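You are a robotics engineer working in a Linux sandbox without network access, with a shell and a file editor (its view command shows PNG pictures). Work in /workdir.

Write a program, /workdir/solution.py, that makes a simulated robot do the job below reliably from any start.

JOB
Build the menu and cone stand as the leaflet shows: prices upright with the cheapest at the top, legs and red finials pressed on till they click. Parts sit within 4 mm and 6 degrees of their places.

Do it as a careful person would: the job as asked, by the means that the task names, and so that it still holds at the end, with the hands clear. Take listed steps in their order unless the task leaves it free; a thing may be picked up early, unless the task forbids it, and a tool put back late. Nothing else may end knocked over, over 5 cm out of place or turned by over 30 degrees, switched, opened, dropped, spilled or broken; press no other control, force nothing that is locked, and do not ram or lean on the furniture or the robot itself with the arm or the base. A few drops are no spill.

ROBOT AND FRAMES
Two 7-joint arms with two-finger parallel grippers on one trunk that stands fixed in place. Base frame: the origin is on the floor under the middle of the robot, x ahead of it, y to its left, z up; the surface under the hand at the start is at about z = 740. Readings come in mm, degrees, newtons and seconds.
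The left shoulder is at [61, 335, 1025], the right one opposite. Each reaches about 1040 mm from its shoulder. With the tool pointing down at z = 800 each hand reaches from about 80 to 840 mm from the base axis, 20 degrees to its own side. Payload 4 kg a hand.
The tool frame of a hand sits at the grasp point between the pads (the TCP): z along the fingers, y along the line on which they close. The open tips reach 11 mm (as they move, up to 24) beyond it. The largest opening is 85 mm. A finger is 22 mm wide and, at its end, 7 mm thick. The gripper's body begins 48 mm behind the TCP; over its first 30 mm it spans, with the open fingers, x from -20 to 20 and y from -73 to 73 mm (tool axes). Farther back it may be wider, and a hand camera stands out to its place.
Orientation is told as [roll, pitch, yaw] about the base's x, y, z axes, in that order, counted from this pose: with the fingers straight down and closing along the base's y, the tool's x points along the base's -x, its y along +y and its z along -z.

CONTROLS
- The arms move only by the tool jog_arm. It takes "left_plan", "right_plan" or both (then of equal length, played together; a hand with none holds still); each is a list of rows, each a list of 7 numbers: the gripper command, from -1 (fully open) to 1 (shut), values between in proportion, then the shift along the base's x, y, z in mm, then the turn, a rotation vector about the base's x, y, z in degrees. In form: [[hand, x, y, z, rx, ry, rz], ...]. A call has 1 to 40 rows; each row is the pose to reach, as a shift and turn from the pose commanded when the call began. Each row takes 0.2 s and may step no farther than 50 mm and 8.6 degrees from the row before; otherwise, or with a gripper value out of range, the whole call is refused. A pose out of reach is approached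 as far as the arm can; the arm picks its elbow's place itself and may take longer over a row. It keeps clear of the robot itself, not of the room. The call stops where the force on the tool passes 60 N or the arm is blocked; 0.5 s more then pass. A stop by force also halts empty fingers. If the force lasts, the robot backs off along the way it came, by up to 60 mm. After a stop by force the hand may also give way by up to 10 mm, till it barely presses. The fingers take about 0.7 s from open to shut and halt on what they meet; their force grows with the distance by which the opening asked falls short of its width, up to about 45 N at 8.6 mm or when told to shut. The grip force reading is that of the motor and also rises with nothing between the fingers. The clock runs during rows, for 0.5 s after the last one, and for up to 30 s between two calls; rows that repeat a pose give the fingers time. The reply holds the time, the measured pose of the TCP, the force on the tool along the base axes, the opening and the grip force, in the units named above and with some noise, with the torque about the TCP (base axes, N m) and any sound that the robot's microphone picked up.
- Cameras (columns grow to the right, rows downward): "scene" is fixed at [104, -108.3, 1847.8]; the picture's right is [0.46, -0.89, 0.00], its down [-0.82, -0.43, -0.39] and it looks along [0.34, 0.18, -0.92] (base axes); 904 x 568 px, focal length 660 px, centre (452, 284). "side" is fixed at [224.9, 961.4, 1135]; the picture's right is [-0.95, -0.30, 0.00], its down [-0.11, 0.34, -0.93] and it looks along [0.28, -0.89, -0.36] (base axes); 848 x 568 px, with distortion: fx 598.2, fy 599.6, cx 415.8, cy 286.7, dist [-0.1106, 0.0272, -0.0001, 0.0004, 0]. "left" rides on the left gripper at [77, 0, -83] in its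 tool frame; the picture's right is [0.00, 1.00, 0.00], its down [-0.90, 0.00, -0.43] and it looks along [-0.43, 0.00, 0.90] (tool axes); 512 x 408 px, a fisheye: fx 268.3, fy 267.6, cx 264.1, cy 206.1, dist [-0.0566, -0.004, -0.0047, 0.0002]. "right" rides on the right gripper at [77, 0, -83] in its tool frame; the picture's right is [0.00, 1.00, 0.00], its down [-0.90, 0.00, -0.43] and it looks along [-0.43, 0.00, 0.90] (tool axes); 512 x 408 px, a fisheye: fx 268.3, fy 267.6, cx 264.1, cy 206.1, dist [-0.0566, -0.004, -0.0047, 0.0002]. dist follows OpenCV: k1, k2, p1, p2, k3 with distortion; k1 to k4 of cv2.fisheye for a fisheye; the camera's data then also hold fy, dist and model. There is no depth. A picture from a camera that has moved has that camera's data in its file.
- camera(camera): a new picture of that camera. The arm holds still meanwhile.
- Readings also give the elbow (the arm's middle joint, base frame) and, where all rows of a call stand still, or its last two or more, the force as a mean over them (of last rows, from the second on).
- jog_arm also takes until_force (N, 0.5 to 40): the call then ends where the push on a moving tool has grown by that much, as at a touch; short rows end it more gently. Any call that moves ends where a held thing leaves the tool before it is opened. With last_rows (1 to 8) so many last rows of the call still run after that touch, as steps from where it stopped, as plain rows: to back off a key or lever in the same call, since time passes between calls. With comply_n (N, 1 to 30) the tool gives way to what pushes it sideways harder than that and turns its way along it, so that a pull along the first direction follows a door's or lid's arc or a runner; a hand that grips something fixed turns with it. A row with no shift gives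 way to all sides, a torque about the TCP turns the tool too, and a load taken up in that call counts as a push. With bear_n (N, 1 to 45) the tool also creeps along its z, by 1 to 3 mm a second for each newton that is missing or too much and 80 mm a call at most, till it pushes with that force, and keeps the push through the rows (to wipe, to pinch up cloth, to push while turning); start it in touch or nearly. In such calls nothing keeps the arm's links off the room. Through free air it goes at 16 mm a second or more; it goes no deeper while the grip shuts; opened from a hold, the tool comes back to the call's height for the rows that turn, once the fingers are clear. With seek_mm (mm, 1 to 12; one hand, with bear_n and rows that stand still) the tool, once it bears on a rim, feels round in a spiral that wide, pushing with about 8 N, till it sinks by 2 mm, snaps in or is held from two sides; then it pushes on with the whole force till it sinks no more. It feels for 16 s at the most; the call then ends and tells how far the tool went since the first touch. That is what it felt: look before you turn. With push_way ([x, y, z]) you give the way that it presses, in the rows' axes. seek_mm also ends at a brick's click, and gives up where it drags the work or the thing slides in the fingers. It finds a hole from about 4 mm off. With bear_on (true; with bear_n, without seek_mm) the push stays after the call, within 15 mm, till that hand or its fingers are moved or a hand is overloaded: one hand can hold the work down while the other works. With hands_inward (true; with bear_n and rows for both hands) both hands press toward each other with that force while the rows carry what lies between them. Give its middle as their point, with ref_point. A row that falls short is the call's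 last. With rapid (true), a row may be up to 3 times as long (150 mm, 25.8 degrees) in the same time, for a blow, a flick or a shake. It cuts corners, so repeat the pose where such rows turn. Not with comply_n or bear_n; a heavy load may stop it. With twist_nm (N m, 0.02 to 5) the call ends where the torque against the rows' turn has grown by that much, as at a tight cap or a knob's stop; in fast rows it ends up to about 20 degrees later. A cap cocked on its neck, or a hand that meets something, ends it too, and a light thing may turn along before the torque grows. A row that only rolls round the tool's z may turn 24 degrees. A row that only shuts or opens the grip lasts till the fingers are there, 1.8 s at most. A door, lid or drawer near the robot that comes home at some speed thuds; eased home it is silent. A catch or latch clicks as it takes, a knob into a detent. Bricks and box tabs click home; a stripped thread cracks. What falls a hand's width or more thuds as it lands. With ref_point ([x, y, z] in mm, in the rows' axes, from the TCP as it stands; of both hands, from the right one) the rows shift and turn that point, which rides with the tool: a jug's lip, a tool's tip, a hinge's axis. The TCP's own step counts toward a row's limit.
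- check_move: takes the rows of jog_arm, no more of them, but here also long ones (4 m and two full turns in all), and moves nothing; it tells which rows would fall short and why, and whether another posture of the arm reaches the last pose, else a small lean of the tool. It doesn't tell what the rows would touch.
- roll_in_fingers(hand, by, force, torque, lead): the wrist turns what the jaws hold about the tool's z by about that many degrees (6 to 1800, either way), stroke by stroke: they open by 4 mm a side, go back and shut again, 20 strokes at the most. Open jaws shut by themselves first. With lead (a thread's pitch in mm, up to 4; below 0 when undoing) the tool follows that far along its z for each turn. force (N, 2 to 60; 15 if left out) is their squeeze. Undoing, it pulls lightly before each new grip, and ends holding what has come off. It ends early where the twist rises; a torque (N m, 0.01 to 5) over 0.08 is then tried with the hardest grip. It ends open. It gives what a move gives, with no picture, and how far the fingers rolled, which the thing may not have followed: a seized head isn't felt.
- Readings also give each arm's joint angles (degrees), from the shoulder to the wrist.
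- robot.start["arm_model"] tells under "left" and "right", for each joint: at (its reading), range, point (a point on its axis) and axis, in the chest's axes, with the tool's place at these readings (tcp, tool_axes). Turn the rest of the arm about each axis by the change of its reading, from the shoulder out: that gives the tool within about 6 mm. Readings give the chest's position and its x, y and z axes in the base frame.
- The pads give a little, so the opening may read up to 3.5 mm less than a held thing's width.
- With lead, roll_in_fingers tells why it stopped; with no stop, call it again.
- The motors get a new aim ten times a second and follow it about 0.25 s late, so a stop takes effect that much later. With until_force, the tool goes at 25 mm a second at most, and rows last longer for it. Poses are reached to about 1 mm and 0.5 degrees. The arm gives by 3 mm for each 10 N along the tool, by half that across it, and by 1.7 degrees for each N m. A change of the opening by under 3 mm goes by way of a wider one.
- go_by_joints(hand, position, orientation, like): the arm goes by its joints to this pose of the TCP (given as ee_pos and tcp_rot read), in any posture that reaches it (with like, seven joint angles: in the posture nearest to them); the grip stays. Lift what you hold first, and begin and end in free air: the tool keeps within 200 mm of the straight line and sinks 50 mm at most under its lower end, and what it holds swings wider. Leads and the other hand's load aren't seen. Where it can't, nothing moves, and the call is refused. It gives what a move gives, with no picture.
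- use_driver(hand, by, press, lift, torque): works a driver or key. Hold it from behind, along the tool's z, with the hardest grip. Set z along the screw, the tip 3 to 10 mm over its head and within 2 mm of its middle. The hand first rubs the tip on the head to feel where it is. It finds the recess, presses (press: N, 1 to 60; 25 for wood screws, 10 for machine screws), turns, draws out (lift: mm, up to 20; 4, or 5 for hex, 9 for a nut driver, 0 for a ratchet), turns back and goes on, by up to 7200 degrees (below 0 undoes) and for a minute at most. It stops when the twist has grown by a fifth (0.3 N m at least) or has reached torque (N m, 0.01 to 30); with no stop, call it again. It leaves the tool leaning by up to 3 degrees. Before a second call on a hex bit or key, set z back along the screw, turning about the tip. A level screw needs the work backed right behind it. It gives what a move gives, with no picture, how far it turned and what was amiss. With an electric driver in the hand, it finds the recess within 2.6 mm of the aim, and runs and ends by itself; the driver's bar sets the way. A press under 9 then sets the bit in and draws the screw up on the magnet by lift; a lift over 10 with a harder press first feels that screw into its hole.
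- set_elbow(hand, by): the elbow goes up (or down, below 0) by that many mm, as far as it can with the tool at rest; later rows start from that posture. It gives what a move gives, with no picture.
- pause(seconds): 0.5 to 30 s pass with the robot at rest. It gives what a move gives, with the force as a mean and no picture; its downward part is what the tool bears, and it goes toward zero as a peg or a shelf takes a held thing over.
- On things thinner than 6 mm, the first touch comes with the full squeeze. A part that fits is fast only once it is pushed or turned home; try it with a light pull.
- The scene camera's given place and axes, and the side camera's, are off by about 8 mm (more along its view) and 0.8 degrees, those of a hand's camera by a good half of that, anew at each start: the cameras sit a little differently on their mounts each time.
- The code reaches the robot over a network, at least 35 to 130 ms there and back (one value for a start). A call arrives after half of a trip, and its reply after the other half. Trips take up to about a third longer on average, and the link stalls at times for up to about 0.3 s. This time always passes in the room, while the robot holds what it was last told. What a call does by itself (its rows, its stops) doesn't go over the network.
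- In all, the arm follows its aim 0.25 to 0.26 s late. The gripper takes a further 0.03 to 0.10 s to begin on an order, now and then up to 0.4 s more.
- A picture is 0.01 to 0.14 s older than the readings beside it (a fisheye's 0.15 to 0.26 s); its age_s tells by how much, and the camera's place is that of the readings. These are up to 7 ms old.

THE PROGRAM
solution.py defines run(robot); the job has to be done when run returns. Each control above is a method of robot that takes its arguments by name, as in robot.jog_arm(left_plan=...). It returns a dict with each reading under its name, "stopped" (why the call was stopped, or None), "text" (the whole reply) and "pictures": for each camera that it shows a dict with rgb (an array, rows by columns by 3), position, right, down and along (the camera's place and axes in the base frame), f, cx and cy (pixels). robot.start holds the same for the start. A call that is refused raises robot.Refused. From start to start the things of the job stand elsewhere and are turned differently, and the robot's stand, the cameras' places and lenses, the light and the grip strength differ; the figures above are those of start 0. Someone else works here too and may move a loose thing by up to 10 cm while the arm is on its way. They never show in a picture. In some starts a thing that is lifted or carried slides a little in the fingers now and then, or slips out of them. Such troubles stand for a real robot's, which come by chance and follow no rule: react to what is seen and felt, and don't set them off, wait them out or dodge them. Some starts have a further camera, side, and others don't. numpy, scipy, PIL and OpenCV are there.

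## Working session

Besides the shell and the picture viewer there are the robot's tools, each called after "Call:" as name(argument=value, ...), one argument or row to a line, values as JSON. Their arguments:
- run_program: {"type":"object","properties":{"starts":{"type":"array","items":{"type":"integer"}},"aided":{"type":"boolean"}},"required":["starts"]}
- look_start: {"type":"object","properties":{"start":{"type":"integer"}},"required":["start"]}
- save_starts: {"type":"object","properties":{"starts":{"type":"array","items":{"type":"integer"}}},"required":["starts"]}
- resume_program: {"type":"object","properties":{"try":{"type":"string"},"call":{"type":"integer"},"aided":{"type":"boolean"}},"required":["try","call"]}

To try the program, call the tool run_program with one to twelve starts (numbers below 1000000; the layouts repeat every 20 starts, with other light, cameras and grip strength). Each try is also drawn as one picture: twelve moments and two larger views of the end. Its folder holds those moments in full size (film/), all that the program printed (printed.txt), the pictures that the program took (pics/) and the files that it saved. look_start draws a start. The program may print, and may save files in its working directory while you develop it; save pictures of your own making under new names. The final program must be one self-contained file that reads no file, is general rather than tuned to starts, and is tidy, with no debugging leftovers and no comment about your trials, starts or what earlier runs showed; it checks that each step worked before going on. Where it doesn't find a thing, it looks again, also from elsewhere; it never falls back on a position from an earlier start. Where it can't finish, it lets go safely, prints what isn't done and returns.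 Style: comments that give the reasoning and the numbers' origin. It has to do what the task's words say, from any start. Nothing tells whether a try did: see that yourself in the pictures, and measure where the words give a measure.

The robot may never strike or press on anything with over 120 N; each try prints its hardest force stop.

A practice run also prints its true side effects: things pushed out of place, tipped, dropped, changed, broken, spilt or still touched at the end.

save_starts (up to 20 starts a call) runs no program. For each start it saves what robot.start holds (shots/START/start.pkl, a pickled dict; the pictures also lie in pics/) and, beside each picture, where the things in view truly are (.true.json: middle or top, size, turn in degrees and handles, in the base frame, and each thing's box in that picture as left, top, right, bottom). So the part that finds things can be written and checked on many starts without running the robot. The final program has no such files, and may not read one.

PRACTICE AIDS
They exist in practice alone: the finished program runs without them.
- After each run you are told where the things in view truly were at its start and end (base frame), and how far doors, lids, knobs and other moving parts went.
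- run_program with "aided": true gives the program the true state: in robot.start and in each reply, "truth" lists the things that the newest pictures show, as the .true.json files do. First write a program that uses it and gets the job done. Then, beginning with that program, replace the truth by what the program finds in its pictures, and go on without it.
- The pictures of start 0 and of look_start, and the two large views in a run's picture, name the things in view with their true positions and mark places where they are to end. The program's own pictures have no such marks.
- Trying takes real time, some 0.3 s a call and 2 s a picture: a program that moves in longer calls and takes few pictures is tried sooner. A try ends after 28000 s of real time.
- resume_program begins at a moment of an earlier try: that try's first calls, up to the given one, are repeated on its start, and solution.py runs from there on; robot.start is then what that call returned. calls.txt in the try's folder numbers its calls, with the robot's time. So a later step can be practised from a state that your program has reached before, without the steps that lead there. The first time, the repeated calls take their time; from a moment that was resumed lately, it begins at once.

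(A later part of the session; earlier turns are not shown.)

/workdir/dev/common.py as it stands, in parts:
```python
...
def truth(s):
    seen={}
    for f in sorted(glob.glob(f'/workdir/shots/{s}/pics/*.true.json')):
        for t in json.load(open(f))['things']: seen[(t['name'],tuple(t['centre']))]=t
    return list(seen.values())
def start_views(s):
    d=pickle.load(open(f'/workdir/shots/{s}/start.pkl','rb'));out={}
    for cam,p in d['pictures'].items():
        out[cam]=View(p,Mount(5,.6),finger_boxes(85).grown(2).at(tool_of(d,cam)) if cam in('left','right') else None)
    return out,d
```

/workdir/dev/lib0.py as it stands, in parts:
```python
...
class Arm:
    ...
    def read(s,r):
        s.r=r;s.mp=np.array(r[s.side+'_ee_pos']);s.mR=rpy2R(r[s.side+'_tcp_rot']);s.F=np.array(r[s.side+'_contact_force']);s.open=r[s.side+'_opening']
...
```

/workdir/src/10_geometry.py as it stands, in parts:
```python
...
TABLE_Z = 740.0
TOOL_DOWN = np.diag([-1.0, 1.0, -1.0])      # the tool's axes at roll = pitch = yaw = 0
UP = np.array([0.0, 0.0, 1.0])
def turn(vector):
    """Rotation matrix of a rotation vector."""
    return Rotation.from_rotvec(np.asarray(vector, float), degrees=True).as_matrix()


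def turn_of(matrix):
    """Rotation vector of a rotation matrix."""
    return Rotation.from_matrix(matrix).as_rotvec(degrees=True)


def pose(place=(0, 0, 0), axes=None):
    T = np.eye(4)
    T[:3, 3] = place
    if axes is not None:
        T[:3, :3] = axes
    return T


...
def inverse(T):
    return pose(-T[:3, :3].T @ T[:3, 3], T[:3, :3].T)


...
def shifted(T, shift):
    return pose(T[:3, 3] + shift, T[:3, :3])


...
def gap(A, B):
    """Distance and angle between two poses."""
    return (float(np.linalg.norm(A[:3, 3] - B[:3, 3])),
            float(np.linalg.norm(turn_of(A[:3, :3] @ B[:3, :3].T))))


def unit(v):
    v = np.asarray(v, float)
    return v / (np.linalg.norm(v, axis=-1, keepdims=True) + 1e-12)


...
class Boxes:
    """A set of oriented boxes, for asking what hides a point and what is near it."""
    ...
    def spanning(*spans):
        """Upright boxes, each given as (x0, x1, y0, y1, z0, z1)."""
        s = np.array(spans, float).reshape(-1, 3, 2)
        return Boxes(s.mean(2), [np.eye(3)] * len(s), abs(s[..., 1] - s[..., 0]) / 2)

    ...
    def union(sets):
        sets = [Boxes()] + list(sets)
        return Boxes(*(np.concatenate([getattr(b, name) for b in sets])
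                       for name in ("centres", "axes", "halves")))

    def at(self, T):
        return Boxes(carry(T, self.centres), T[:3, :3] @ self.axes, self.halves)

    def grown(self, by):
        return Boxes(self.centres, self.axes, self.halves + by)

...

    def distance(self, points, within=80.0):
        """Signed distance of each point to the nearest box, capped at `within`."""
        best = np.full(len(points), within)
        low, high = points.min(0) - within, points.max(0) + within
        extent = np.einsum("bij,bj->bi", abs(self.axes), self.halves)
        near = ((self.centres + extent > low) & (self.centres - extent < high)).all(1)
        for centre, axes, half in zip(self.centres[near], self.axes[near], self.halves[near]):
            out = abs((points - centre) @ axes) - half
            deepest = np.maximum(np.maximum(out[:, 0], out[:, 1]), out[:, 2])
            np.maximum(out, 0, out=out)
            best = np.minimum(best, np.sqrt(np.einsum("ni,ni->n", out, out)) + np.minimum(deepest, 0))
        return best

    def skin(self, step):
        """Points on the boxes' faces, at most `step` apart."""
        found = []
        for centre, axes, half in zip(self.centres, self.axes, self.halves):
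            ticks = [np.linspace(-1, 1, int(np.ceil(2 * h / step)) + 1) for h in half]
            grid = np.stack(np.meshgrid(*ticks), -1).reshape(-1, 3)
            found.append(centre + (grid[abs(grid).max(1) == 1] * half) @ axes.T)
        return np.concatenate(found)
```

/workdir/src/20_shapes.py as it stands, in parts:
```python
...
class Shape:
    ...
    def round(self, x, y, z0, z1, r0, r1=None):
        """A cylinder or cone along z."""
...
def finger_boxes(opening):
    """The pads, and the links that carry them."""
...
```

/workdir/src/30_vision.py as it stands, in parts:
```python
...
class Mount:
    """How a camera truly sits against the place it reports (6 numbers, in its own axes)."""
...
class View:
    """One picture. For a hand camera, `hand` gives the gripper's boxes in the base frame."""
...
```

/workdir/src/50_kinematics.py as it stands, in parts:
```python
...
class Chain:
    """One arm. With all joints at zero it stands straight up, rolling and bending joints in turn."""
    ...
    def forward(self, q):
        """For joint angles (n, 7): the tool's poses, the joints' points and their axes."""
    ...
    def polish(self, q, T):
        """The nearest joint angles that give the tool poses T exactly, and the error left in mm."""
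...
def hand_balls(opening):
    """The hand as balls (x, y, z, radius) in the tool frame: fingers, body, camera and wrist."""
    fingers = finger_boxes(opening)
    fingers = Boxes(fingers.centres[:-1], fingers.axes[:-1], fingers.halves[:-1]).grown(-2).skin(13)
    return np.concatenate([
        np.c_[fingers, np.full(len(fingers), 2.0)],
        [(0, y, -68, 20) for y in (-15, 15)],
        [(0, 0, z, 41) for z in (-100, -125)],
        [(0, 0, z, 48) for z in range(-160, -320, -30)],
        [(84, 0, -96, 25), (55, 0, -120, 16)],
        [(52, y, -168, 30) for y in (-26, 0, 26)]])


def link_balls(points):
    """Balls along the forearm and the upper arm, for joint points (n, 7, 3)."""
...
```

```bash
cd /workdir; cat > dev/t0.py <<'E'
exec(open('/workdir/dev/common.py').read())
for s in range(20):
    v,d=start_views(s);t=truth(s)
    zs=sorted({x['foot_top_z'][0] for x in t})
    f=[x for x in t if 'foot' in x['name']]
    print(s,d['left_ee_pos'],d['left_tcp_rot'],d['right_ee_pos'],d['right_tcp_rot'],d['chest position'],zs,f and (f[0]['centre'],f[0]['yaw']),list(v), len(t))
print(d['arm_model']['left']['range'])
ch=Chain(d['arm_model']['left'],pose(d['chest position'],np.array(d['chest axes']).T));print(ch.upper,ch.fore,ch.hand,ch.shoulder,len(hand_balls(30)))
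E
python3 dev/t0.py; cat dev/t_kin.py | head -30; grep -n "fall short" -A3 runs/004_start0/printed.txt | cut -c1-700 | head
```

```text
0 [465.3, 402.0, 1039.5] [0.0, 0.0, 0.0] [532.3, -108.5, 1022.9] [0.0, 0.0, 0.0] [0.1, 0.1, 1024.8] [719.0, 740.0] ([524.0, 24.0, 763.0], -95.0) ['scene', 'right', 'left', 'side'] 16
1 [437.0, 143.1, 1088.2] [0.0, 0.0, 0.0] [463.3, -284.5, 1085.8] [0.0, -0.1, 0.0] [0.1, -0.0, 1024.8] [719.0, 740.0] ([641.0, -187.0, 763.0], -91.0) ['scene', 'right', 'left', 'side'] 16
2 [494.7, 225.3, 1007.4] [0.0, 0.0, 0.1] [427.6, -169.4, 1083.7] [0.0, 0.0, 0.0] [-0.1, -0.1, 1024.9] [719.0, 740.0] ([645.0, -74.0, 763.0], 87.0) ['scene', 'right', 'left', 'side'] 16
3 [523.3, 345.5, 1011.9] [0.0, -0.1, 0.0] [534.5, -95.8, 1001.8] [-0.1, -0.1, 0.0] [0.0, 0.3, 1024.7] [719.0, 740.0] ([513.0, -9.0, 763.0], -93.0) ['scene', 'right', 'left', 'side'] 16
4 [463.6, 283.5, 1014.6] [0.0, 0.0, 0.1] [525.4, -137.6, 1002.0] [0.1, 0.0, 0.1] [0.1, -0.0, 1024.9] [719.0, 740.0] ([544.0, -66.0, 763.0], -81.0) ['scene', 'right', 'left', 'side'] 16
5 [475.5, 262.5, 1052.1] [0.0, 0.0, 0.0] [504.1, -203.1, 1051.6] [0.0, 0.0, 0.0] [-0.1, 0.1, 1024.8] [719.0, 740.0] ([562.0, -102.0, 763.0], -88.0) ['scene', 'right', 'left', 'side'] 16
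6 [398.8, 228.7, 1095.4] [0.0, 0.0, 0.0] [514.0, -176.7, 1031.1] [0.0, 0.0, 0.0] [0.2, 0.0, 1024.9] [719.0, 740.0] ([481.0, -37.0, 763.0], -94.0) ['scene', 'right', 'left', 'side'] 16
7 [511.8, 182.8, 990.8] [0.0, 0.0, 0.0] [494.2, -226.6, 1057.7] [0.0, -0.1, 0.0] [-0.1, 0.1, 1024.9] [719.0, 740.0] ([544.0, -154.0, 763.0], 5.0) ['scene', 'right', 'left', 'side'] 16
8 [460.0, 289.5, 1068.0] [0.0, -0.1, 0.1] [454.1, -71.9, 1061.0] [0.0, 0.0, 0.0] [0.0, -0.0, 1025.0] [719.0, 740.0] ([717.0, -23.0, 763.0], -14.0) ['scene', 'right', 'left', 'side'] 16
9 [500.5, 211.7, 1056.0] [0.0, 0.0, 0.1] [526.6, -133.8, 1019.7] [0.1, 0.0, 0.1] [0.1, 0.0, 1024.8] [719.0, 740.0] ([542.0, -74.0, 763.0], -78.0) ['scene', 'right', 'left', 'side'] 16
10 [482.6, 249.9, 1058.3] [0.0, 0.0, 0.0] [453.3, -76.6, 1068.0] [0.0, 0.0, 0.0] [0.1, -0.1, 1024.6] [719.0, 740.0] ([511.0, -15.0, 763.0], -92.0) ['scene', 'right', 'left', 'side'] 16
11 [480.1, 254.5, 1027.8] [0.0, 0.0, 0.0] [442.6, -124.0, 1092.6] [0.0, 0.0, 0.0] [0.0, -0.0, 1024.8] [719.0, 740.0] ([520.0, -75.0, 763.0], -90.0) ['scene', 'right', 'left', 'side'] 16
12 [469.9, 273.0, 1074.2] [0.0, 0.0, 0.1] [515.7, -170.9, 1021.7] [0.0, 0.0, 0.1] [0.0, 0.1, 1025.0] [719.0, 740.0] ([477.0, -83.0, 763.0], -91.0) ['scene', 'right', 'left', 'side'] 16
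13 [441.1, 129.6, 1084.9] [0.0, 0.0, 0.0] [493.3, -309.6, 1012.8] [0.0, -0.1, 0.0] [0.1, 0.0, 1024.9] [719.0, 740.0] ([634.0, -170.0, 763.0], -92.0) ['scene', 'right', 'left', 'side'] 16
14 [461.9, 286.6, 1053.4] [0.0, -0.1, 0.0] [458.2, -38.7, 992.2] [0.0, 0.0, 0.0] [0.0, -0.1, 1025.0] [719.0, 740.0] ([538.0, 0.0, 763.0], -99.0) ['scene', 'right', 'left', 'side'] 16
15 [428.8, 166.3, 1085.7] [0.0, 0.0, 0.0] [450.7, -304.1, 1062.9] [0.0, 0.0, 0.0] [0.1, 0.2, 1024.7] [719.0, 740.0] ([503.0, -190.0, 763.0], -88.0) ['scene', 'right', 'left', 'side'] 16
16 [493.3, 228.0, 1035.5] [0.0, 0.0, 0.0] [434.7, -150.5, 1052.1] [0.0, 0.0, 0.0] [0.2, -0.1, 1024.8] [719.0, 740.0] ([672.0, -118.0, 763.0], -83.0) ['scene', 'right', 'left', 'side'] 16
17 [459.8, 290.3, 1018.9] [0.0, -0.1, 0.1] [453.5, -75.6, 1023.8] [0.0, 0.0, 0.0] [-0.0, 0.0, 1024.7] [719.0, 740.0] ([512.0, -23.0, 763.0], -91.0) ['scene', 'right', 'left', 'side'] 16
18 [408.7, 210.9, 1081.8] [0.0, 0.0, 0.0] [482.0, -251.4, 1018.2] [0.0, 0.0, 0.0] [0.0, 0.2, 1024.9] [719.0, 740.0] ([575.0, -118.0, 763.0], -85.0) ['scene', 'right', 'left', 'side'] 16
19 [503.9, 203.4, 991.1] [0.0, 0.0, 0.0] [507.0, -195.5, 1028.7] [0.0, 0.0, 0.0] [0.1, 0.1, 1024.8] [719.0, 740.0] ([685.0, -174.0, 763.0], -167.0) ['scene', 'right', 'left', 'side'] 16
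[[-175.0, 175.0], [-126.0, 126.0], [-175.0, 175.0], [2.0, 145.0], [-175.0, 175.0], [-117.0, 117.0], [-175.0, 175.0]]
420.69086490960785 314.34481627190667 309.50001721604144 [  60.1  330.1 1024.8] 359
exec(open('/workdir/dev/common.py').read())
vs,d=start_views(0)
chest=pose(d['chest position'],np.array(d['chest axes']).T)
log=pickle.load(open('runs/004_start0/log.pkl','rb'))
for side in('left','right'):
    c=Chain(d['arm_model'][side],chest);print(c.signs,c.shoulder,c.upper,c.fore,c.hand)
    q=np.array([r[side+'_joint angles'] for n,k,r in log if 'left_ee_pos' in r]);Tm=np.array([tool_of(r,side) for n,k,r in log if 'left_ee_pos' in r])
    T,_,_=c.forward(q);print('fk',np.abs(T[:,:3,3]-Tm[:,:3,3]).max(0))
    Q,s=c.postures(Tm);b=s.argmin(1);qb=Q[np.arange(len(b)),b];print('ik',np.abs(c.forward(qb)[0]-Tm).max((0,2)),c.polish(qb,Tm)[1].max());print(np.c_[qb,s.min(1),q][:40:6].round(0))
def hit(v,uv,z): d=v.rays([uv])[0];return v.T[:3,3]+d*(z-v.T[2,3])/d[2]
for s,pts in((0,[(178,358),(80,492)]),(2,[(228,126),(668,66)]),(7,[(709,338),(757,452)])):
    v=start_views(s)[0]['scene'];print([hit(v,p,897) for p in pts])
v=start_views(7)[0]['scene'];print(hit(v,(528,530),897))
ims=[]
for cam,s in(('side',0),('scene',4)):
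    vs,d=start_views(s);v=vs[cam];im=cv2.resize(v.rgb,None,fx=2,fy=2,interpolation=cv2.INTER_CUBIC)
    for side in('left','right'):
        c=Chain(d['arm_model'][side],chest);B=hand_balls(85).copy();B[:,:3]=carry(tool_of(d,side),B[:,:3]);B=np.r_[B,link_balls(c.forward(np.array([d[side+'_joint angles']]))[1])[0]]
        for b in B:
            z=(b[:3]-v.T[:3,3])@v.T[:3,2];cv2.circle(im,tuple((v.project(b[:3])*2).astype(int).tolist()),int(2*b[3]*v.focal[0]/z) if b[3]>3 else 1,(0,255,0),1)
    ims.append(im[:600,400:1400] if cam=='side' else im[:600,400:1400])
sheet(ims,2)
2:{'stopped': None, 'text': 'right hand would fall short: row 2 (row 2: joint 6, 7 at its end (1 is at the shoulder); short by 2.0 mm and 52.0 degrees; another posture of the arm reaches the last pose)', 'right hand would fall short': 'row 2 (row 2: joint 6, 7 at its end (1 is at the shoulder); short by 2.0 mm and 52.0 degrees; another posture of the arm reaches the last pose)', 'pictures': {}}
3:{'stopped': None, 'text': 'right hand would fall short: row 2 (row 2: joint 4 at its end (1 is at the shoulder); short by 342.0 mm and 0.0 degrees; no clear posture reaches the last pose from here)', 'right hand would fall short': 'row 2 (row 2: joint 4 at its end (1 is at the shoulder); short by 342.0 mm and 0.0 degrees; no clear posture reaches the last pose from here)', 'pictures': {}}
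4-t: 5.8
5-left_ee_pos: [350.6, 449.4, 1049.6]
6-left_tcp_rot: [-0.1, 0.2, -89.9]
```

```bash
cd /workdir; python3 - <<'E'
import re
p='src/10_geometry.py';s=open(p).read()
a=s.index('    def distance(self');b=s.index('    def skin(self')
s=s[:a]+'''    def clearance(self, balls, within):
        """How far each ball (x, y, z, radius) is from the nearest box, capped at `within`."""
        order = np.argsort(balls[:, 2] - balls[:, 3])
        points, radii = balls[order, :3], balls[order, 3]
        extent = np.einsum("bij,bj->bi", abs(self.axes), self.halves) + within
        # Most balls are far above most boxes, so each box only meets those that hang low enough.
        counts = np.searchsorted(points[:, 2] - radii, self.centres[:, 2] + extent[:, 2])
        low = np.minimum.accumulate(points - radii[:, None])[counts - 1]
        high = np.maximum.accumulate(points + radii[:, None])[counts - 1]
        near = (counts > 0) & ((self.centres + extent > low) & (self.centres - extent < high)).all(1)
        best = np.full(len(balls), float(within))
        for centre, axes, half, n in zip(self.centres[near], self.axes[near], self.halves[near], counts[near]):
            out = abs((points[:n] - centre) @ axes) - half
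            deepest = np.maximum(np.maximum(out[:, 0], out[:, 1]), out[:, 2])
            np.maximum(out, 0, out=out)
            apart = np.sqrt(np.einsum("ni,ni->n", out, out)) + np.minimum(deepest, 0) - radii[:n]
            np.minimum(best[:n], apart, out=best[:n])
        return best[np.argsort(order)]

'''+s[b:]
s=s.replace('''def unit(v):''','''def between(A, B, share):
    return pose(A[:3, 3] + share * (B[:3, 3] - A[:3, 3]), turn(share * turn_of(B[:3, :3] @ A[:3, :3].T)) @ A[:3, :3])


def unit(v):''')
open(p,'w').write(s)
p='src/50_kinematics.py';s=open(p).read()
s=s.replace('''        [(84, 0, -96, 25), (55, 0, -120, 16)],
        [(52, y, -168, 30) for y in (-26, 0, 26)]])''','''        [(84, 0, -96, 25), (55, 0, -120, 16)],
        [(-38, y, z, 16) for y in (-8, 8) for z in (-97, -113)],
        [(48, y, -168, 30) for y in (-28, 0, 28)]])''')
open(p,'w').write(s)
E
cat > src/60_arm.py <<'E'
# ======================================================================
# Moving an arm
# ======================================================================

class Setback(Exception):
    """Something did not work as planned; the caller looks again and tries anew."""


# What is always there: the table, and the robot's shoulder plate and mast.
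FIXTURES = Boxes.spanning((100, 1500, -1500, 1500, 600, TABLE_Z), (-100, 200, -430, 430, 860, 900),
                          (-90, 80, -90, 90, 900, 1900))

CAMERA = pose((77, 0, -83), turn([0, -25.5, 0]))    # on the tool, with z along its view


def paced(way, step_mm, step_deg, ease=0.4):
    """Poses along a way's straight pieces, at most a step apart, gathering and losing speed by `ease` a row."""
    ends = np.cumsum([0] + [max(d / step_mm, a / step_deg, 1e-6) for d, a in map(gap, way, way[1:])])
    speeds = np.zeros(0)
    while speeds.sum() < ends[-1]:
        rising = np.arange(1, len(speeds) + 2)
        speeds = np.minimum(1, ease * np.minimum(rising, rising[::-1]))
    marks = np.interp(np.cumsum(speeds) / speeds.sum() * ends[-1], ends, np.arange(len(way)))
    pieces = np.minimum(marks.astype(int), len(way) - 2)
    return [between(way[i], way[i + 1], mark - i) for i, mark in zip(pieces, marks)]


class Arm:
    def __init__(self, robot, side):
        start = robot.start
        self.robot, self.side = robot, side
        self.chain = Chain(start["arm_model"][side], pose(start["chest position"], np.array(start["chest axes"]).T))
        self.mount = Mount(6, 0.6)
        self.asked = 85.0       # the opening last asked for
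        self.load = None        # the part in the fingers
        self.hold = None        # its pose in the tool frame
        self.read(start)

    def read(self, reply):
        side = self.side
        self.T = pose(reply[f"{side}_ee_pos"],
                      Rotation.from_euler("xyz", reply[f"{side}_tcp_rot"], degrees=True).as_matrix() @ TOOL_DOWN)
        self.q = np.array(reply[f"{side}_joint angles"], float)
        self.opening = float(reply[f"{side}_opening"])
        self.force = np.array(reply.get(f"{side}_mean force", reply[f"{side}_contact_force"]), float)
        self.torque = np.array(reply[f"{side}_torque"], float)
        if self.load:
            self.load.T = self.T @ self.hold
        return reply

    @property
    def boxes(self):
        """The arm and its hand, as something the other arm has to keep clear of."""
        joints = self.chain.forward(self.q[None])[1][0]
        links = [Boxes.union([finger_boxes(self.opening), Boxes.spanning(
            (-52, 48, -48, 48, -360, -88), (40, 108, -25, 25, -122, -72), (20, 78, -58, 58, -198, -138))]).at(self.T)]
        for a, b in ((joints[1], joints[3]), (joints[3], joints[5])):
            along = unit(b - a)
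            across = unit(np.cross(along, joints[5] - joints[1]))
            links.append(Boxes([(a + b) / 2], [np.c_[along, across, np.cross(along, across)]],
                               [np.linalg.norm(b - a) / 2 + 50, 60, 50]))
        return Boxes.union(links)

    # -- single calls ---------------------------------------------------

    def plan(self, poses):
        """Rows are counted from the measured pose, so the arm's small errors never add up."""
        grip = float(np.clip(1 - self.asked / 42.5, -1, 1))
        return {f"{self.side}_plan": [[grip, *(T[:3, 3] - self.T[:3, 3]).tolist(),
                                       *turn_of(T[:3, :3] @ self.T[:3, :3].T).tolist()] for T in poses]}

    def jog(self, poses, **options):
        reply = self.read(self.robot.jog_arm(**self.plan(poses), **options))
        if self.load and self.opening < self.load.gripped - 5:
            raise Setback(f"the {self.load.name} has slipped out of the fingers")
        return reply

    def reaches(self, way):
        """Whether the arm's own controller can follow this way from here."""
        try:
            reply = self.robot.check_move(**self.plan(paced([self.T, *way], 110, 22, ease=1)))
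        except self.robot.Refused:      # too long to be checked in one go
            return True
        return f"{self.side} hand would fall short" not in reply

    def set_fingers(self, opening):
        self.asked = opening
        self.jog([self.T] * 3)

    def picture(self):
        """The pause outlasts the picture's age, so that it belongs to the pose that is read."""
        self.read(self.robot.pause(seconds=0.5))
        picture = self.robot.camera(camera=self.side)["pictures"][self.side]
        view = View(picture, self.mount, finger_boxes(self.opening).grown(1).at(self.T))
        view.tool = self.T
        return view

    # -- moves ----------------------------------------------------------

    def follow(self, rows):
        for first in range(0, len(rows), 40):
            chunk = rows[first:first + 40]
            if first:       # the arm is never quite where the last call aimed
                chunk[:1] = paced([self.T, chunk[0]], 45, 8, ease=1)
            reply = self.jog(chunk[:40])
            distance, angle = gap(self.T, chunk[:40][-1])
            if reply["stopped"] or distance > 10 or angle > 5:
                raise Setback(f"the {self.side} arm was held up: {reply['stopped']}")

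    def glide(self, T, step_mm=30):
        """Straight to T through free air."""
        self.follow(paced([self.T, T], step_mm, 6))

    def rise(self, by, step_mm=30):
        self.glide(shifted(self.T, by * UP), step_mm)

    def clearance(self, q, room, within):
        """For postures (n, 7): the least room left by the arm, the hand and what it holds."""
        T, joints, _ = self.chain.forward(q)
        balls = hand_balls(round(max(self.opening, self.asked)))
        if self.load:
            skin = self.load.shape.solid.at(self.hold).skin(20)
            balls = np.r_[balls, np.c_[skin, np.zeros(len(skin))]]
        balls = np.concatenate([balls_at(T, balls), link_balls(joints)], 1)
        return room.clearance(balls.reshape(-1, 4), within).reshape(len(q), -1).min(1)

    def ways(self, T, room):
        """Ways to T, as lists of legs, that keep 30 mm from the room except near their ends.

        Turning the joints evenly never passes a joint's end, so it picks the right way
        round for the wrist. Where that is blocked, the way leads over raised postures.
        """
        postures, strain = (a[0] for a in self.chain.postures(T[None]))
        order = np.argsort(strain + abs(postures - self.q).sum(1) / 400)[:3]
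        order = order[np.isfinite(strain[order])]
        goals, errors = self.chain.polish(postures[order], np.tile(T, (len(order), 1, 1))) if len(order) else ([], [])

        def raised(q, tool, by):
            inward = unit((self.chain.shoulder - tool[:3, 3]) * [1, 1, 0])
            return [self.chain.polish(q[None], shifted(tool, by * (UP + lean * inward))[None])[0][0]
                    for lean in (0, 0.6)] if by else [q]

        for up, down in ((0, 0), (70, 70), (160, 0), (0, 160), (160, 160), (270, 100), (100, 270), (300, 300)):
            for goal, error in zip(goals, errors):
                if error > 2:
                    continue
                stops = [self.q] + [min(raised(q, tool, by), key=self.chain.strain)
                                    for q, tool, by in ((self.q, self.T, up), (goal, T, down)) if by] + [goal]
                legs = [np.linspace(a, b, int(abs(b - a).max() / 4) + 5) for a, b in zip(stops, stops[1:])]
                q = np.concatenate(legs)
                if not np.isfinite(self.chain.strain(np.array(stops[1:-1]).reshape(-1, 7))).all():
                    continue
                tools = self.chain.forward(q)[0]
                gone = np.cumsum(np.r_[0, np.linalg.norm(np.diff(tools[:, :3, 3], axis=0), axis=1)])
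                left = self.clearance(q, room, 32)
                if (left > np.minimum(np.minimum(left[0] + 0.1 * gone, left[-1] + 0.1 * gone[-1] - 0.1 * gone), 32) - 2).all():
                    ends = np.cumsum([len(leg) for leg in legs])
                    tools[0], tools[-1] = self.T, T
                    yield [list(leg) for leg in np.split(tools, ends[:-1])]
                    break

    def travel(self, T, room, then=()):
        """To T by a free way, if from there the arm can also reach the poses of `then`."""
        for legs in itertools.islice(self.ways(T, room), 3):
            if self.reaches([tool for leg in legs for tool in leg] + list(then)):
                self.follow([row for leg in legs for row in paced(leg, 44, 7.6)])
                return
        raise Setback(f"the {self.side} arm finds no way")

    def vantages(self, place, distance, room, yaws, slants):
        """Tool poses from which the camera looks at a place, and what each costs to take up."""
        looks = np.array([turn([0, 0, yaw]) @ turn([0, slant, 0]) @ TOOL_DOWN for yaw in yaws for slant in slants])
        tools = np.array([pose(place - distance * R[:, 2], R) @ inverse(CAMERA) for R in looks])
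        postures, strain = self.chain.postures(tools)
        q = postures[np.arange(len(tools)), strain.argmin(1)]
        cost = strain.min(1) + abs(q - self.q).max(1) / 150
        cost[self.clearance(q, room, 32) < 25] = np.inf
        return tools, cost


E
cat >> src/50_kinematics.py <<'E'
def balls_at(T, balls):
    """The balls as carried by each of the poses T: (n, balls, 4)."""
    centres = balls[:, :3] @ T[:, :3, :3].swapaxes(1, 2) + T[:, None, :3, 3]
    return np.concatenate([centres, np.broadcast_to(balls[:, 3:], centres.shape[:2] + (1,))], 2)


E
cat > dev/rec.py <<'E'
class Rec:
    """dev only: logs every call"""
    def __init__(s,robot):
        s._r=robot;s.log=[('start',{},robot.start)];s.start=robot.start;s.Refused=robot.Refused;s.n=0
    def __getattr__(s,n):
        f=getattr(s._r,n)
        def g(**kw):
            r=f(**kw);s.n+=1
            c=dict(r);c['pictures']={k:{**{a:b for a,b in p.items() if a!='rgb'},'jpg':cv2.imencode('.png',np.ascontiguousarray(p['rgb']))[1]} for k,p in r['pictures'].items()}
            s.log.append((n,kw,c));return r
        return g
    def save(s):
        import pickle
        pickle.dump(s.log,open('log.pkl','wb'))
E
cat > dev/build.sh <<'E'
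#!/bin/bash
# build.sh [extra files] : concatenates src + extras into solution.py
cd /workdir; cat src/[0-9]*.py "$@" > solution.py; python3 -m py_compile solution.py && wc -l solution.py
E
chmod +x dev/build.sh
cat > dev/x_survey.py <<'E'
def run(robot):
    import time
    robot=Rec(robot)
    try:
        arms=[Arm(robot,s) for s in('left','right')]
        slab=Boxes.spanning((250,1300,-900,900,700,1010))
        def room(a): return Boxes.union([FIXTURES,slab]+[b.boxes for b in arms if b is not a])
        for a in arms:
            a.rise(max(0,1075-a.T[2,3]))
        def park(a,s):
            a.travel(pose((330,520*s,1080),turn([0,0,180+35*s])@TOOL_DOWN),room(a))
        park(arms[0],1)
        for a,s in ((arms[1],-1),(arms[0],1)):
            for x,y,yaw,sl in ((560,40,-70,-15),(380,80,-120,0),(680,100,180,10),(640,380,180,0),(380,330,110,0),(500,330,70,-10)):
                t0=time.time()
                tools,cost=a.vantages(np.array([x,y*s,TABLE_Z]),440,room(a),[-yaw*s],[sl])
                try:
                    a.travel(tools[0],room(a))
                except Setback as e: print('fail',x,y,cost,e);continue
                v=a.picture()
                P,st=a.chain.postures(a.T[None]);b=st[0].argmin()
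                print(a.side,x,y,cost.round(2),a.q,P[0,b].round(0),np.round(gap(a.T,tools[0]),1),robot.log[-2][2]['t'],round(time.time()-t0,1))
            park(a,s)
        robot.camera(camera='scene')
    finally:
        robot.save()
E
dev/build.sh dev/rec.py dev/x_survey.py
```

```text
1115 solution.py
```

Call:
run_program(
  starts=[0,8],
)

```text
start 0: the program ran to its end; ended at 63 s after 57 calls; force stops 0; side effects: none; picture: runs/005_start0/film.png
truly, at the start (base frame, mm): menu stand foot middle [524.0, 24.0, 763.0], turned -95.0 degrees; grooved post middle [528.0, -279.0, 755.0], turned 82.0 degrees; grooved post middle [452.0, -290.0, 755.0], turned 90.0 degrees; white price slat middle [422.0, 376.0, 751.0], turned -90.0 degrees; yellow price slat middle [614.0, 302.0, 751.0], turned -94.0 degrees; orange price slat middle [317.0, 425.0, 751.0], turned -108.0 degrees; purple price slat middle [473.0, 371.0, 751.0], turned -93.0 degrees; brown price slat middle [380.0, 370.0, 751.0], turned -90.0 degrees; pink price slat middle [533.0, 408.0, 751.0], turned -99.0 degrees; top rail middle [458.0, 233.0, 768.0], turned 0.0 degrees; steel drip trough middle [385.0, -322.0, 748.0], turned 85.0 degrees; cone rail middle [691.0, -210.0, 747.0], turned -105.0 degrees; card cone middle [348.0, 125.0, 755.0], turned -90.0 degrees; card cone middle [348.0, 33.0, 755.0], turned -90.0 degrees; card cone middle [348.0, -59.0, 755.0], turned -90.0 degrees; red finial middle [290.0, -266.0, 752.0], turned -137.0 degrees
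truly, at the end (base frame, mm): menu stand foot middle [524.0, 24.0, 763.0], turned -95.0 degrees; grooved post middle [528.0, -279.0, 755.0], turned 82.0 degrees; grooved post middle [452.0, -290.0, 755.0], turned 90.0 degrees; white price slat middle [422.0, 376.0, 751.0], turned -90.0 degrees; yellow price slat middle [614.0, 302.0, 751.0], turned -94.0 degrees; orange price slat middle [317.0, 425.0, 751.0], turned -108.0 degrees; purple price slat middle [473.0, 371.0, 751.0], turned -93.0 degrees; brown price slat middle [380.0, 370.0, 751.0], turned -90.0 degrees; pink price slat middle [533.0, 408.0, 751.0], turned -99.0 degrees; top rail middle [458.0, 233.0, 768.0], turned 0.0 degrees; steel drip trough middle [385.0, -322.0, 748.0], turned 85.0 degrees; cone rail middle [691.0, -210.0, 747.0], turned -105.0 degrees; card cone middle [348.0, 125.0, 755.0], turned -90.0 degrees; card cone middle [348.0, 33.0, 755.0], turned -90.0 degrees; card cone middle [348.0, -59.0, 755.0], turned -90.0 degrees; red finial middle [290.0, -266.0, 752.0], turned -137.0 degrees
right 560 40 [0.69] [ 21.8  40.  -19.7  47.2   2.4  91.2  73.3] [ 30.  39.   0.  48. -10.  92.  80.] [1.5 0.1] 11.4 5.4
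right 380 80 [0.44] [  8.4  -5.2 -14.  112.3 -20.4  53.8  47. ] [ 24.  -5.  -0. 113. -18.  53.  44.] [2.1 0.1] 15.0 5.2
right 680 100 [0.65] [ 34.1  16.9   1.   94.1  28.   41.7 -49.7] [ 33.  17.   0.  94.  29.  42. -50.] [2.8 0.1] 20.3 7.5
right 640 380 [0.39] [-8.8 15.4 -2.2 89.3 -2.9 49.8  7.9] [-7. 15. -0. 89. -4. 50.  8.] [1.1 0.3] 23.9 5.9
right 380 330 [0.77] [  25.8    0.9   -4.9  106.5   25.6   78.5 -107.1] [  31.    1.   -0.  107.   26.   79. -107.] [1.7 0.3] 28.1 6.5
right 500 330 [0.2] [  14.1   21.2   11.5   77.6   10.2   87.8 -113.9] [   7.   21.   -0.   77.   14.   89. -118.] [1.7 0.2] 31.5 5.9
left 560 40 [0.78] [ 22.4  40.5 -19.   45.8   2.2  92.3  73.3] [ 30.  39.   0.  46. -10.  93.  80.] [2.1 0.1] 40.6 8.4
left 380 80 [0.45] [  8.9  -5.5 -13.3 112.4 -20.5  54.1  47.1] [ 24.  -6.  -0. 113. -18.  53.  44.] [0.8 0.1] 44.2 5.6
left 680 100 [0.65] [ 41.9  17.1  11.6  94.5  22.7  39.9 -45.8] [ 33.  17.   0.  94.  29.  41. -51.] [1.2 0.3] 48.0 6.5
left 640 380 [0.36] [-2.1 15.1  7.  89.7 -7.3 50.  12. ] [-7. 15.  0. 89. -4. 50.  9.] [1.  0.3] 51.6 5.5
left 380 330 [0.8] [  20.6    1.3  -10.1  105.9   25.6   79.1 -107.1] [  31.    1.    0.  106.   25.   79. -107.] [1.5 0.3] 56.1 6.2
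left 500 330 [0.19] [  11.3   21.4    7.2   77.3   11.4   88.3 -115.5] [   7.   21.   -0.   77.   14.   89. -118.] [1.2 0.2] 59.5 5.3

start 8: the program crashed; ended at 2 s after 5 calls; force stops 0; side effects: none; picture: runs/005_start8/film.png
truly, at the start (base frame, mm): menu stand foot middle [717.0, -23.0, 763.0], turned -14.0 degrees; grooved post middle [641.0, -318.0, 755.0], turned 89.0 degrees; grooved post middle [572.0, -279.0, 755.0], turned 93.0 degrees; white price slat middle [536.0, 388.0, 751.0], turned -82.0 degrees; yellow price slat middle [785.0, 292.0, 751.0], turned 88.0 degrees; orange price slat middle [419.0, 353.0, 751.0], turned -106.0 degrees; purple price slat middle [579.0, 360.0, 751.0], turned -89.0 degrees; brown price slat middle [481.0, 367.0, 751.0], turned -94.0 degrees; pink price slat middle [648.0, 354.0, 751.0], turned -86.0 degrees; top rail middle [608.0, 200.0, 768.0], turned -1.0 degrees; steel drip trough middle [465.0, -217.0, 748.0], turned 101.0 degrees; cone rail middle [795.0, -284.0, 747.0], turned -122.0 degrees; card cone middle [448.0, 125.0, 755.0], turned -90.0 degrees; card cone middle [448.0, 33.0, 755.0], turned -90.0 degrees; card cone middle [449.0, -59.0, 755.0], turned -90.0 degrees; red finial middle [391.0, -282.0, 752.0], turned -44.0 degrees
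truly, at the end (base frame, mm): menu stand foot middle [717.0, -23.0, 763.0], turned -14.0 degrees; grooved post middle [641.0, -318.0, 755.0], turned 89.0 degrees; grooved post middle [572.0, -279.0, 755.0], turned 93.0 degrees; white price slat middle [536.0, 388.0, 751.0], turned -82.0 degrees; yellow price slat middle [785.0, 292.0, 751.0], turned 88.0 degrees; orange price slat middle [419.0, 353.0, 751.0], turned -106.0 degrees; purple price slat middle [579.0, 360.0, 751.0], turned -89.0 degrees; brown price slat middle [481.0, 367.0, 751.0], turned -94.0 degrees; pink price slat middle [648.0, 354.0, 751.0], turned -86.0 degrees; top rail middle [608.0, 200.0, 768.0], turned -1.0 degrees; steel drip trough middle [465.0, -217.0, 748.0], turned 101.0 degrees; cone rail middle [795.0, -284.0, 747.0], turned -122.0 degrees; card cone middle [448.0, 125.0, 755.0], turned -90.0 degrees; card cone middle [448.0, 33.0, 755.0], turned -90.0 degrees; card cone middle [449.0, -59.0, 755.0], turned -90.0 degrees; red finial middle [391.0, -282.0, 752.0], turned -44.0 degrees
Traceback (most recent call last):
  File "solution.py", line 1101, in run
    park(arms[0],1)
    ~~~~^^^^^^^^^^^
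  File "solution.py", line 1100, in park
    a.travel(pose((330,520*s,1080),turn([0,0,180+35*s])@TOOL_DOWN),room(a))
    ~~~~~~~~^^^^^^^^^^^^^^^^^^^^^^^^^^^^^^^^^^^^^^^^^^^^^^^^^^^^^^^^^^^^^^^
  File "solution.py", line 1063, in travel
    raise Setback(f"the {self.side} arm finds no way")
<run_path>.Setback: the left arm finds no way
```

```bash
cd /workdir; cat > dev/calls.py <<'E'
import pickle,sys,numpy as np
log=pickle.load(open(f'/workdir/runs/{sys.argv[1]}/log.pkl','rb'))
a=int(sys.argv[2]) if len(sys.argv)>2 else 0;b=int(sys.argv[3]) if len(sys.argv)>3 else len(log)
for i,(n,k,r) in list(enumerate(log))[a:b]:
    side='left' if 'left_plan' in k or k.get('hand')=='left' else 'right' if 'right_plan' in k or k.get('hand')=='right' else None
    o={x:y for x,y in k.items() if 'plan' not in x}
    pl=k.get(f'{side}_plan')
    s=f"{i} {n} {side or ''} {o or ''} "+(f"{len(pl)}r {np.round(pl[-1],1).tolist()} " if pl else '')
    if n=='check_move': s+=r['text'][:250]
    elif side: s+=f"t={r['t']} p={r[side+'_ee_pos']} r={r[side+'_tcp_rot']} F={r.get(side+'_mean force',r[side+'_contact_force'])} M={r[side+'_torque']} o={r[side+'_opening']} g={r[side+'_grasp_force']}"+(f" q={np.round(r[side+'_joint angles']).tolist()}" if len(sys.argv)>4 else '')
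    known=('left_','right_','chest','t','pictures')
    if n!='check_move': s+=' '+str({x:y for x,y in r.items() if y and not(x.startswith(known[:3]) or x in('t','text','pictures','arm_model'))} or '')
    print(s)
E
python3 dev/calls.py 005_start8 0 10 q; python3 - <<'E'
import pickle,numpy as np
log=pickle.load(open('/workdir/runs/005_start8/log.pkl','rb'))
print(np.round(log[3][1]['left_plan']))
E
```

```text
0 start    
1 jog_arm left  1r [-1.0, 0.0, 0.0, 7.0, 0.0, 0.0, 0.0] t=0.9 p=[459.4, 290.9, 1073.6] r=[0.0, -0.1, 0.1] F=[-0.3, -0.4, 1.2] M=[-0.01, -0.02, 0.06] o=85.2 g=0.0 q=[-40.0, 26.0, -70.0, 86.0, 24.0, 85.0, 150.0] {"left joints allow a turn about the tool's z of": [60.0, -350.0]}
2 jog_arm right  2r [-1.0, 0.0, 0.0, 14.0, 0.0, 0.0, 0.0] t=1.9 p=[454.4, -71.9, 1074.8] r=[0.0, 0.0, 0.0] F=[-0.7, -0.4, -0.2] M=[-0.02, 0.02, -0.04] o=85.2 g=0.1 q=[23.0, 23.0, -16.0, 73.0, 6.0, 85.0, 142.0] {"right joints allow a turn about the tool's z of": [360.0, -40.0]}
3 check_move left  10r [-1.0, -129.4, 229.1, 6.4, 0.1, 0.0, -145.1] left hand would fall short: row 9, 10 (row 9: joint 6, 7 at its end (1 is at the shoulder); short by 10.0 mm and 130.0 degrees; another posture of the arm reaches the last pose)
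4 check_move left  12r [-1.0, -129.4, 229.1, 6.4, 0.1, 0.0, -145.1] left hand would fall short: row 10, 11, 12 (row 10: joint 6, 7 at its end (1 is at the shoulder); short by 12.0 mm and 144.0 degrees; another posture of the arm reaches the last pose)
5 check_move left  12r [-1.0, -129.4, 229.1, 6.4, 0.1, 0.0, -145.1] left hand would fall short: row 11, 12 (row 11: joint 6, 7 at its end (1 is at the shoulder); short by 11.0 mm and 130.0 degrees; another posture of the arm reaches the last pose)
[[  -1.   -6.   30.    2.   -0.   -0.   21.]
 [  -1.  -14.   58.    4.   -0.   -0.   43.]
 [  -1.  -24.   85.    6.   -0.   -0.   64.]
 [  -1.  -35.  111.    7.   -1.   -0.   86.]
 [  -1.  -48.  135.    8.   -1.   -0.  107.]
 [  -1.  -62.  157.    9.   -1.   -0.  129.]
 [  -1.  -78.  177.    9.   -1.    0.  150.]
 [  -1.  -94.  196.    8.   -1.    0.  172.]
 [  -1. -111.  214.    7.    0.   -0. -167.]
 [  -1. -129.  229.    6.    0.    0. -145.]]
```

```bash
cd /workdir; python3 - <<'E'
p='src/60_arm.py';s=open(p).read()
a=s.index('        grip = float(np.clip');b=s.index('    def jog(')
s=s[:a]+'''        grip = float(np.clip(1 - self.asked / 42.5, -1, 1))
        rows, spin = [], np.zeros(3)
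        for T in poses:
            short = turn_of(T[:3, :3] @ self.T[:3, :3].T)
            # Past half a turn the rotation vector has to go on growing, not flip over.
            spin = min((short, short - 360 * unit(short)), key=lambda v: np.linalg.norm(v - spin))
            rows.append([grip, *(T[:3, 3] - self.T[:3, 3]).tolist(), *spin.tolist()])
        return {f"{self.side}_plan": rows}

'''+s[b:]
open(p,'w').write(s)
E
sed -i 's/^                print(a.side,x,y.*$//' dev/x_survey.py
dev/build.sh dev/rec.py dev/x_survey.py
```

```text
1120 solution.py
```

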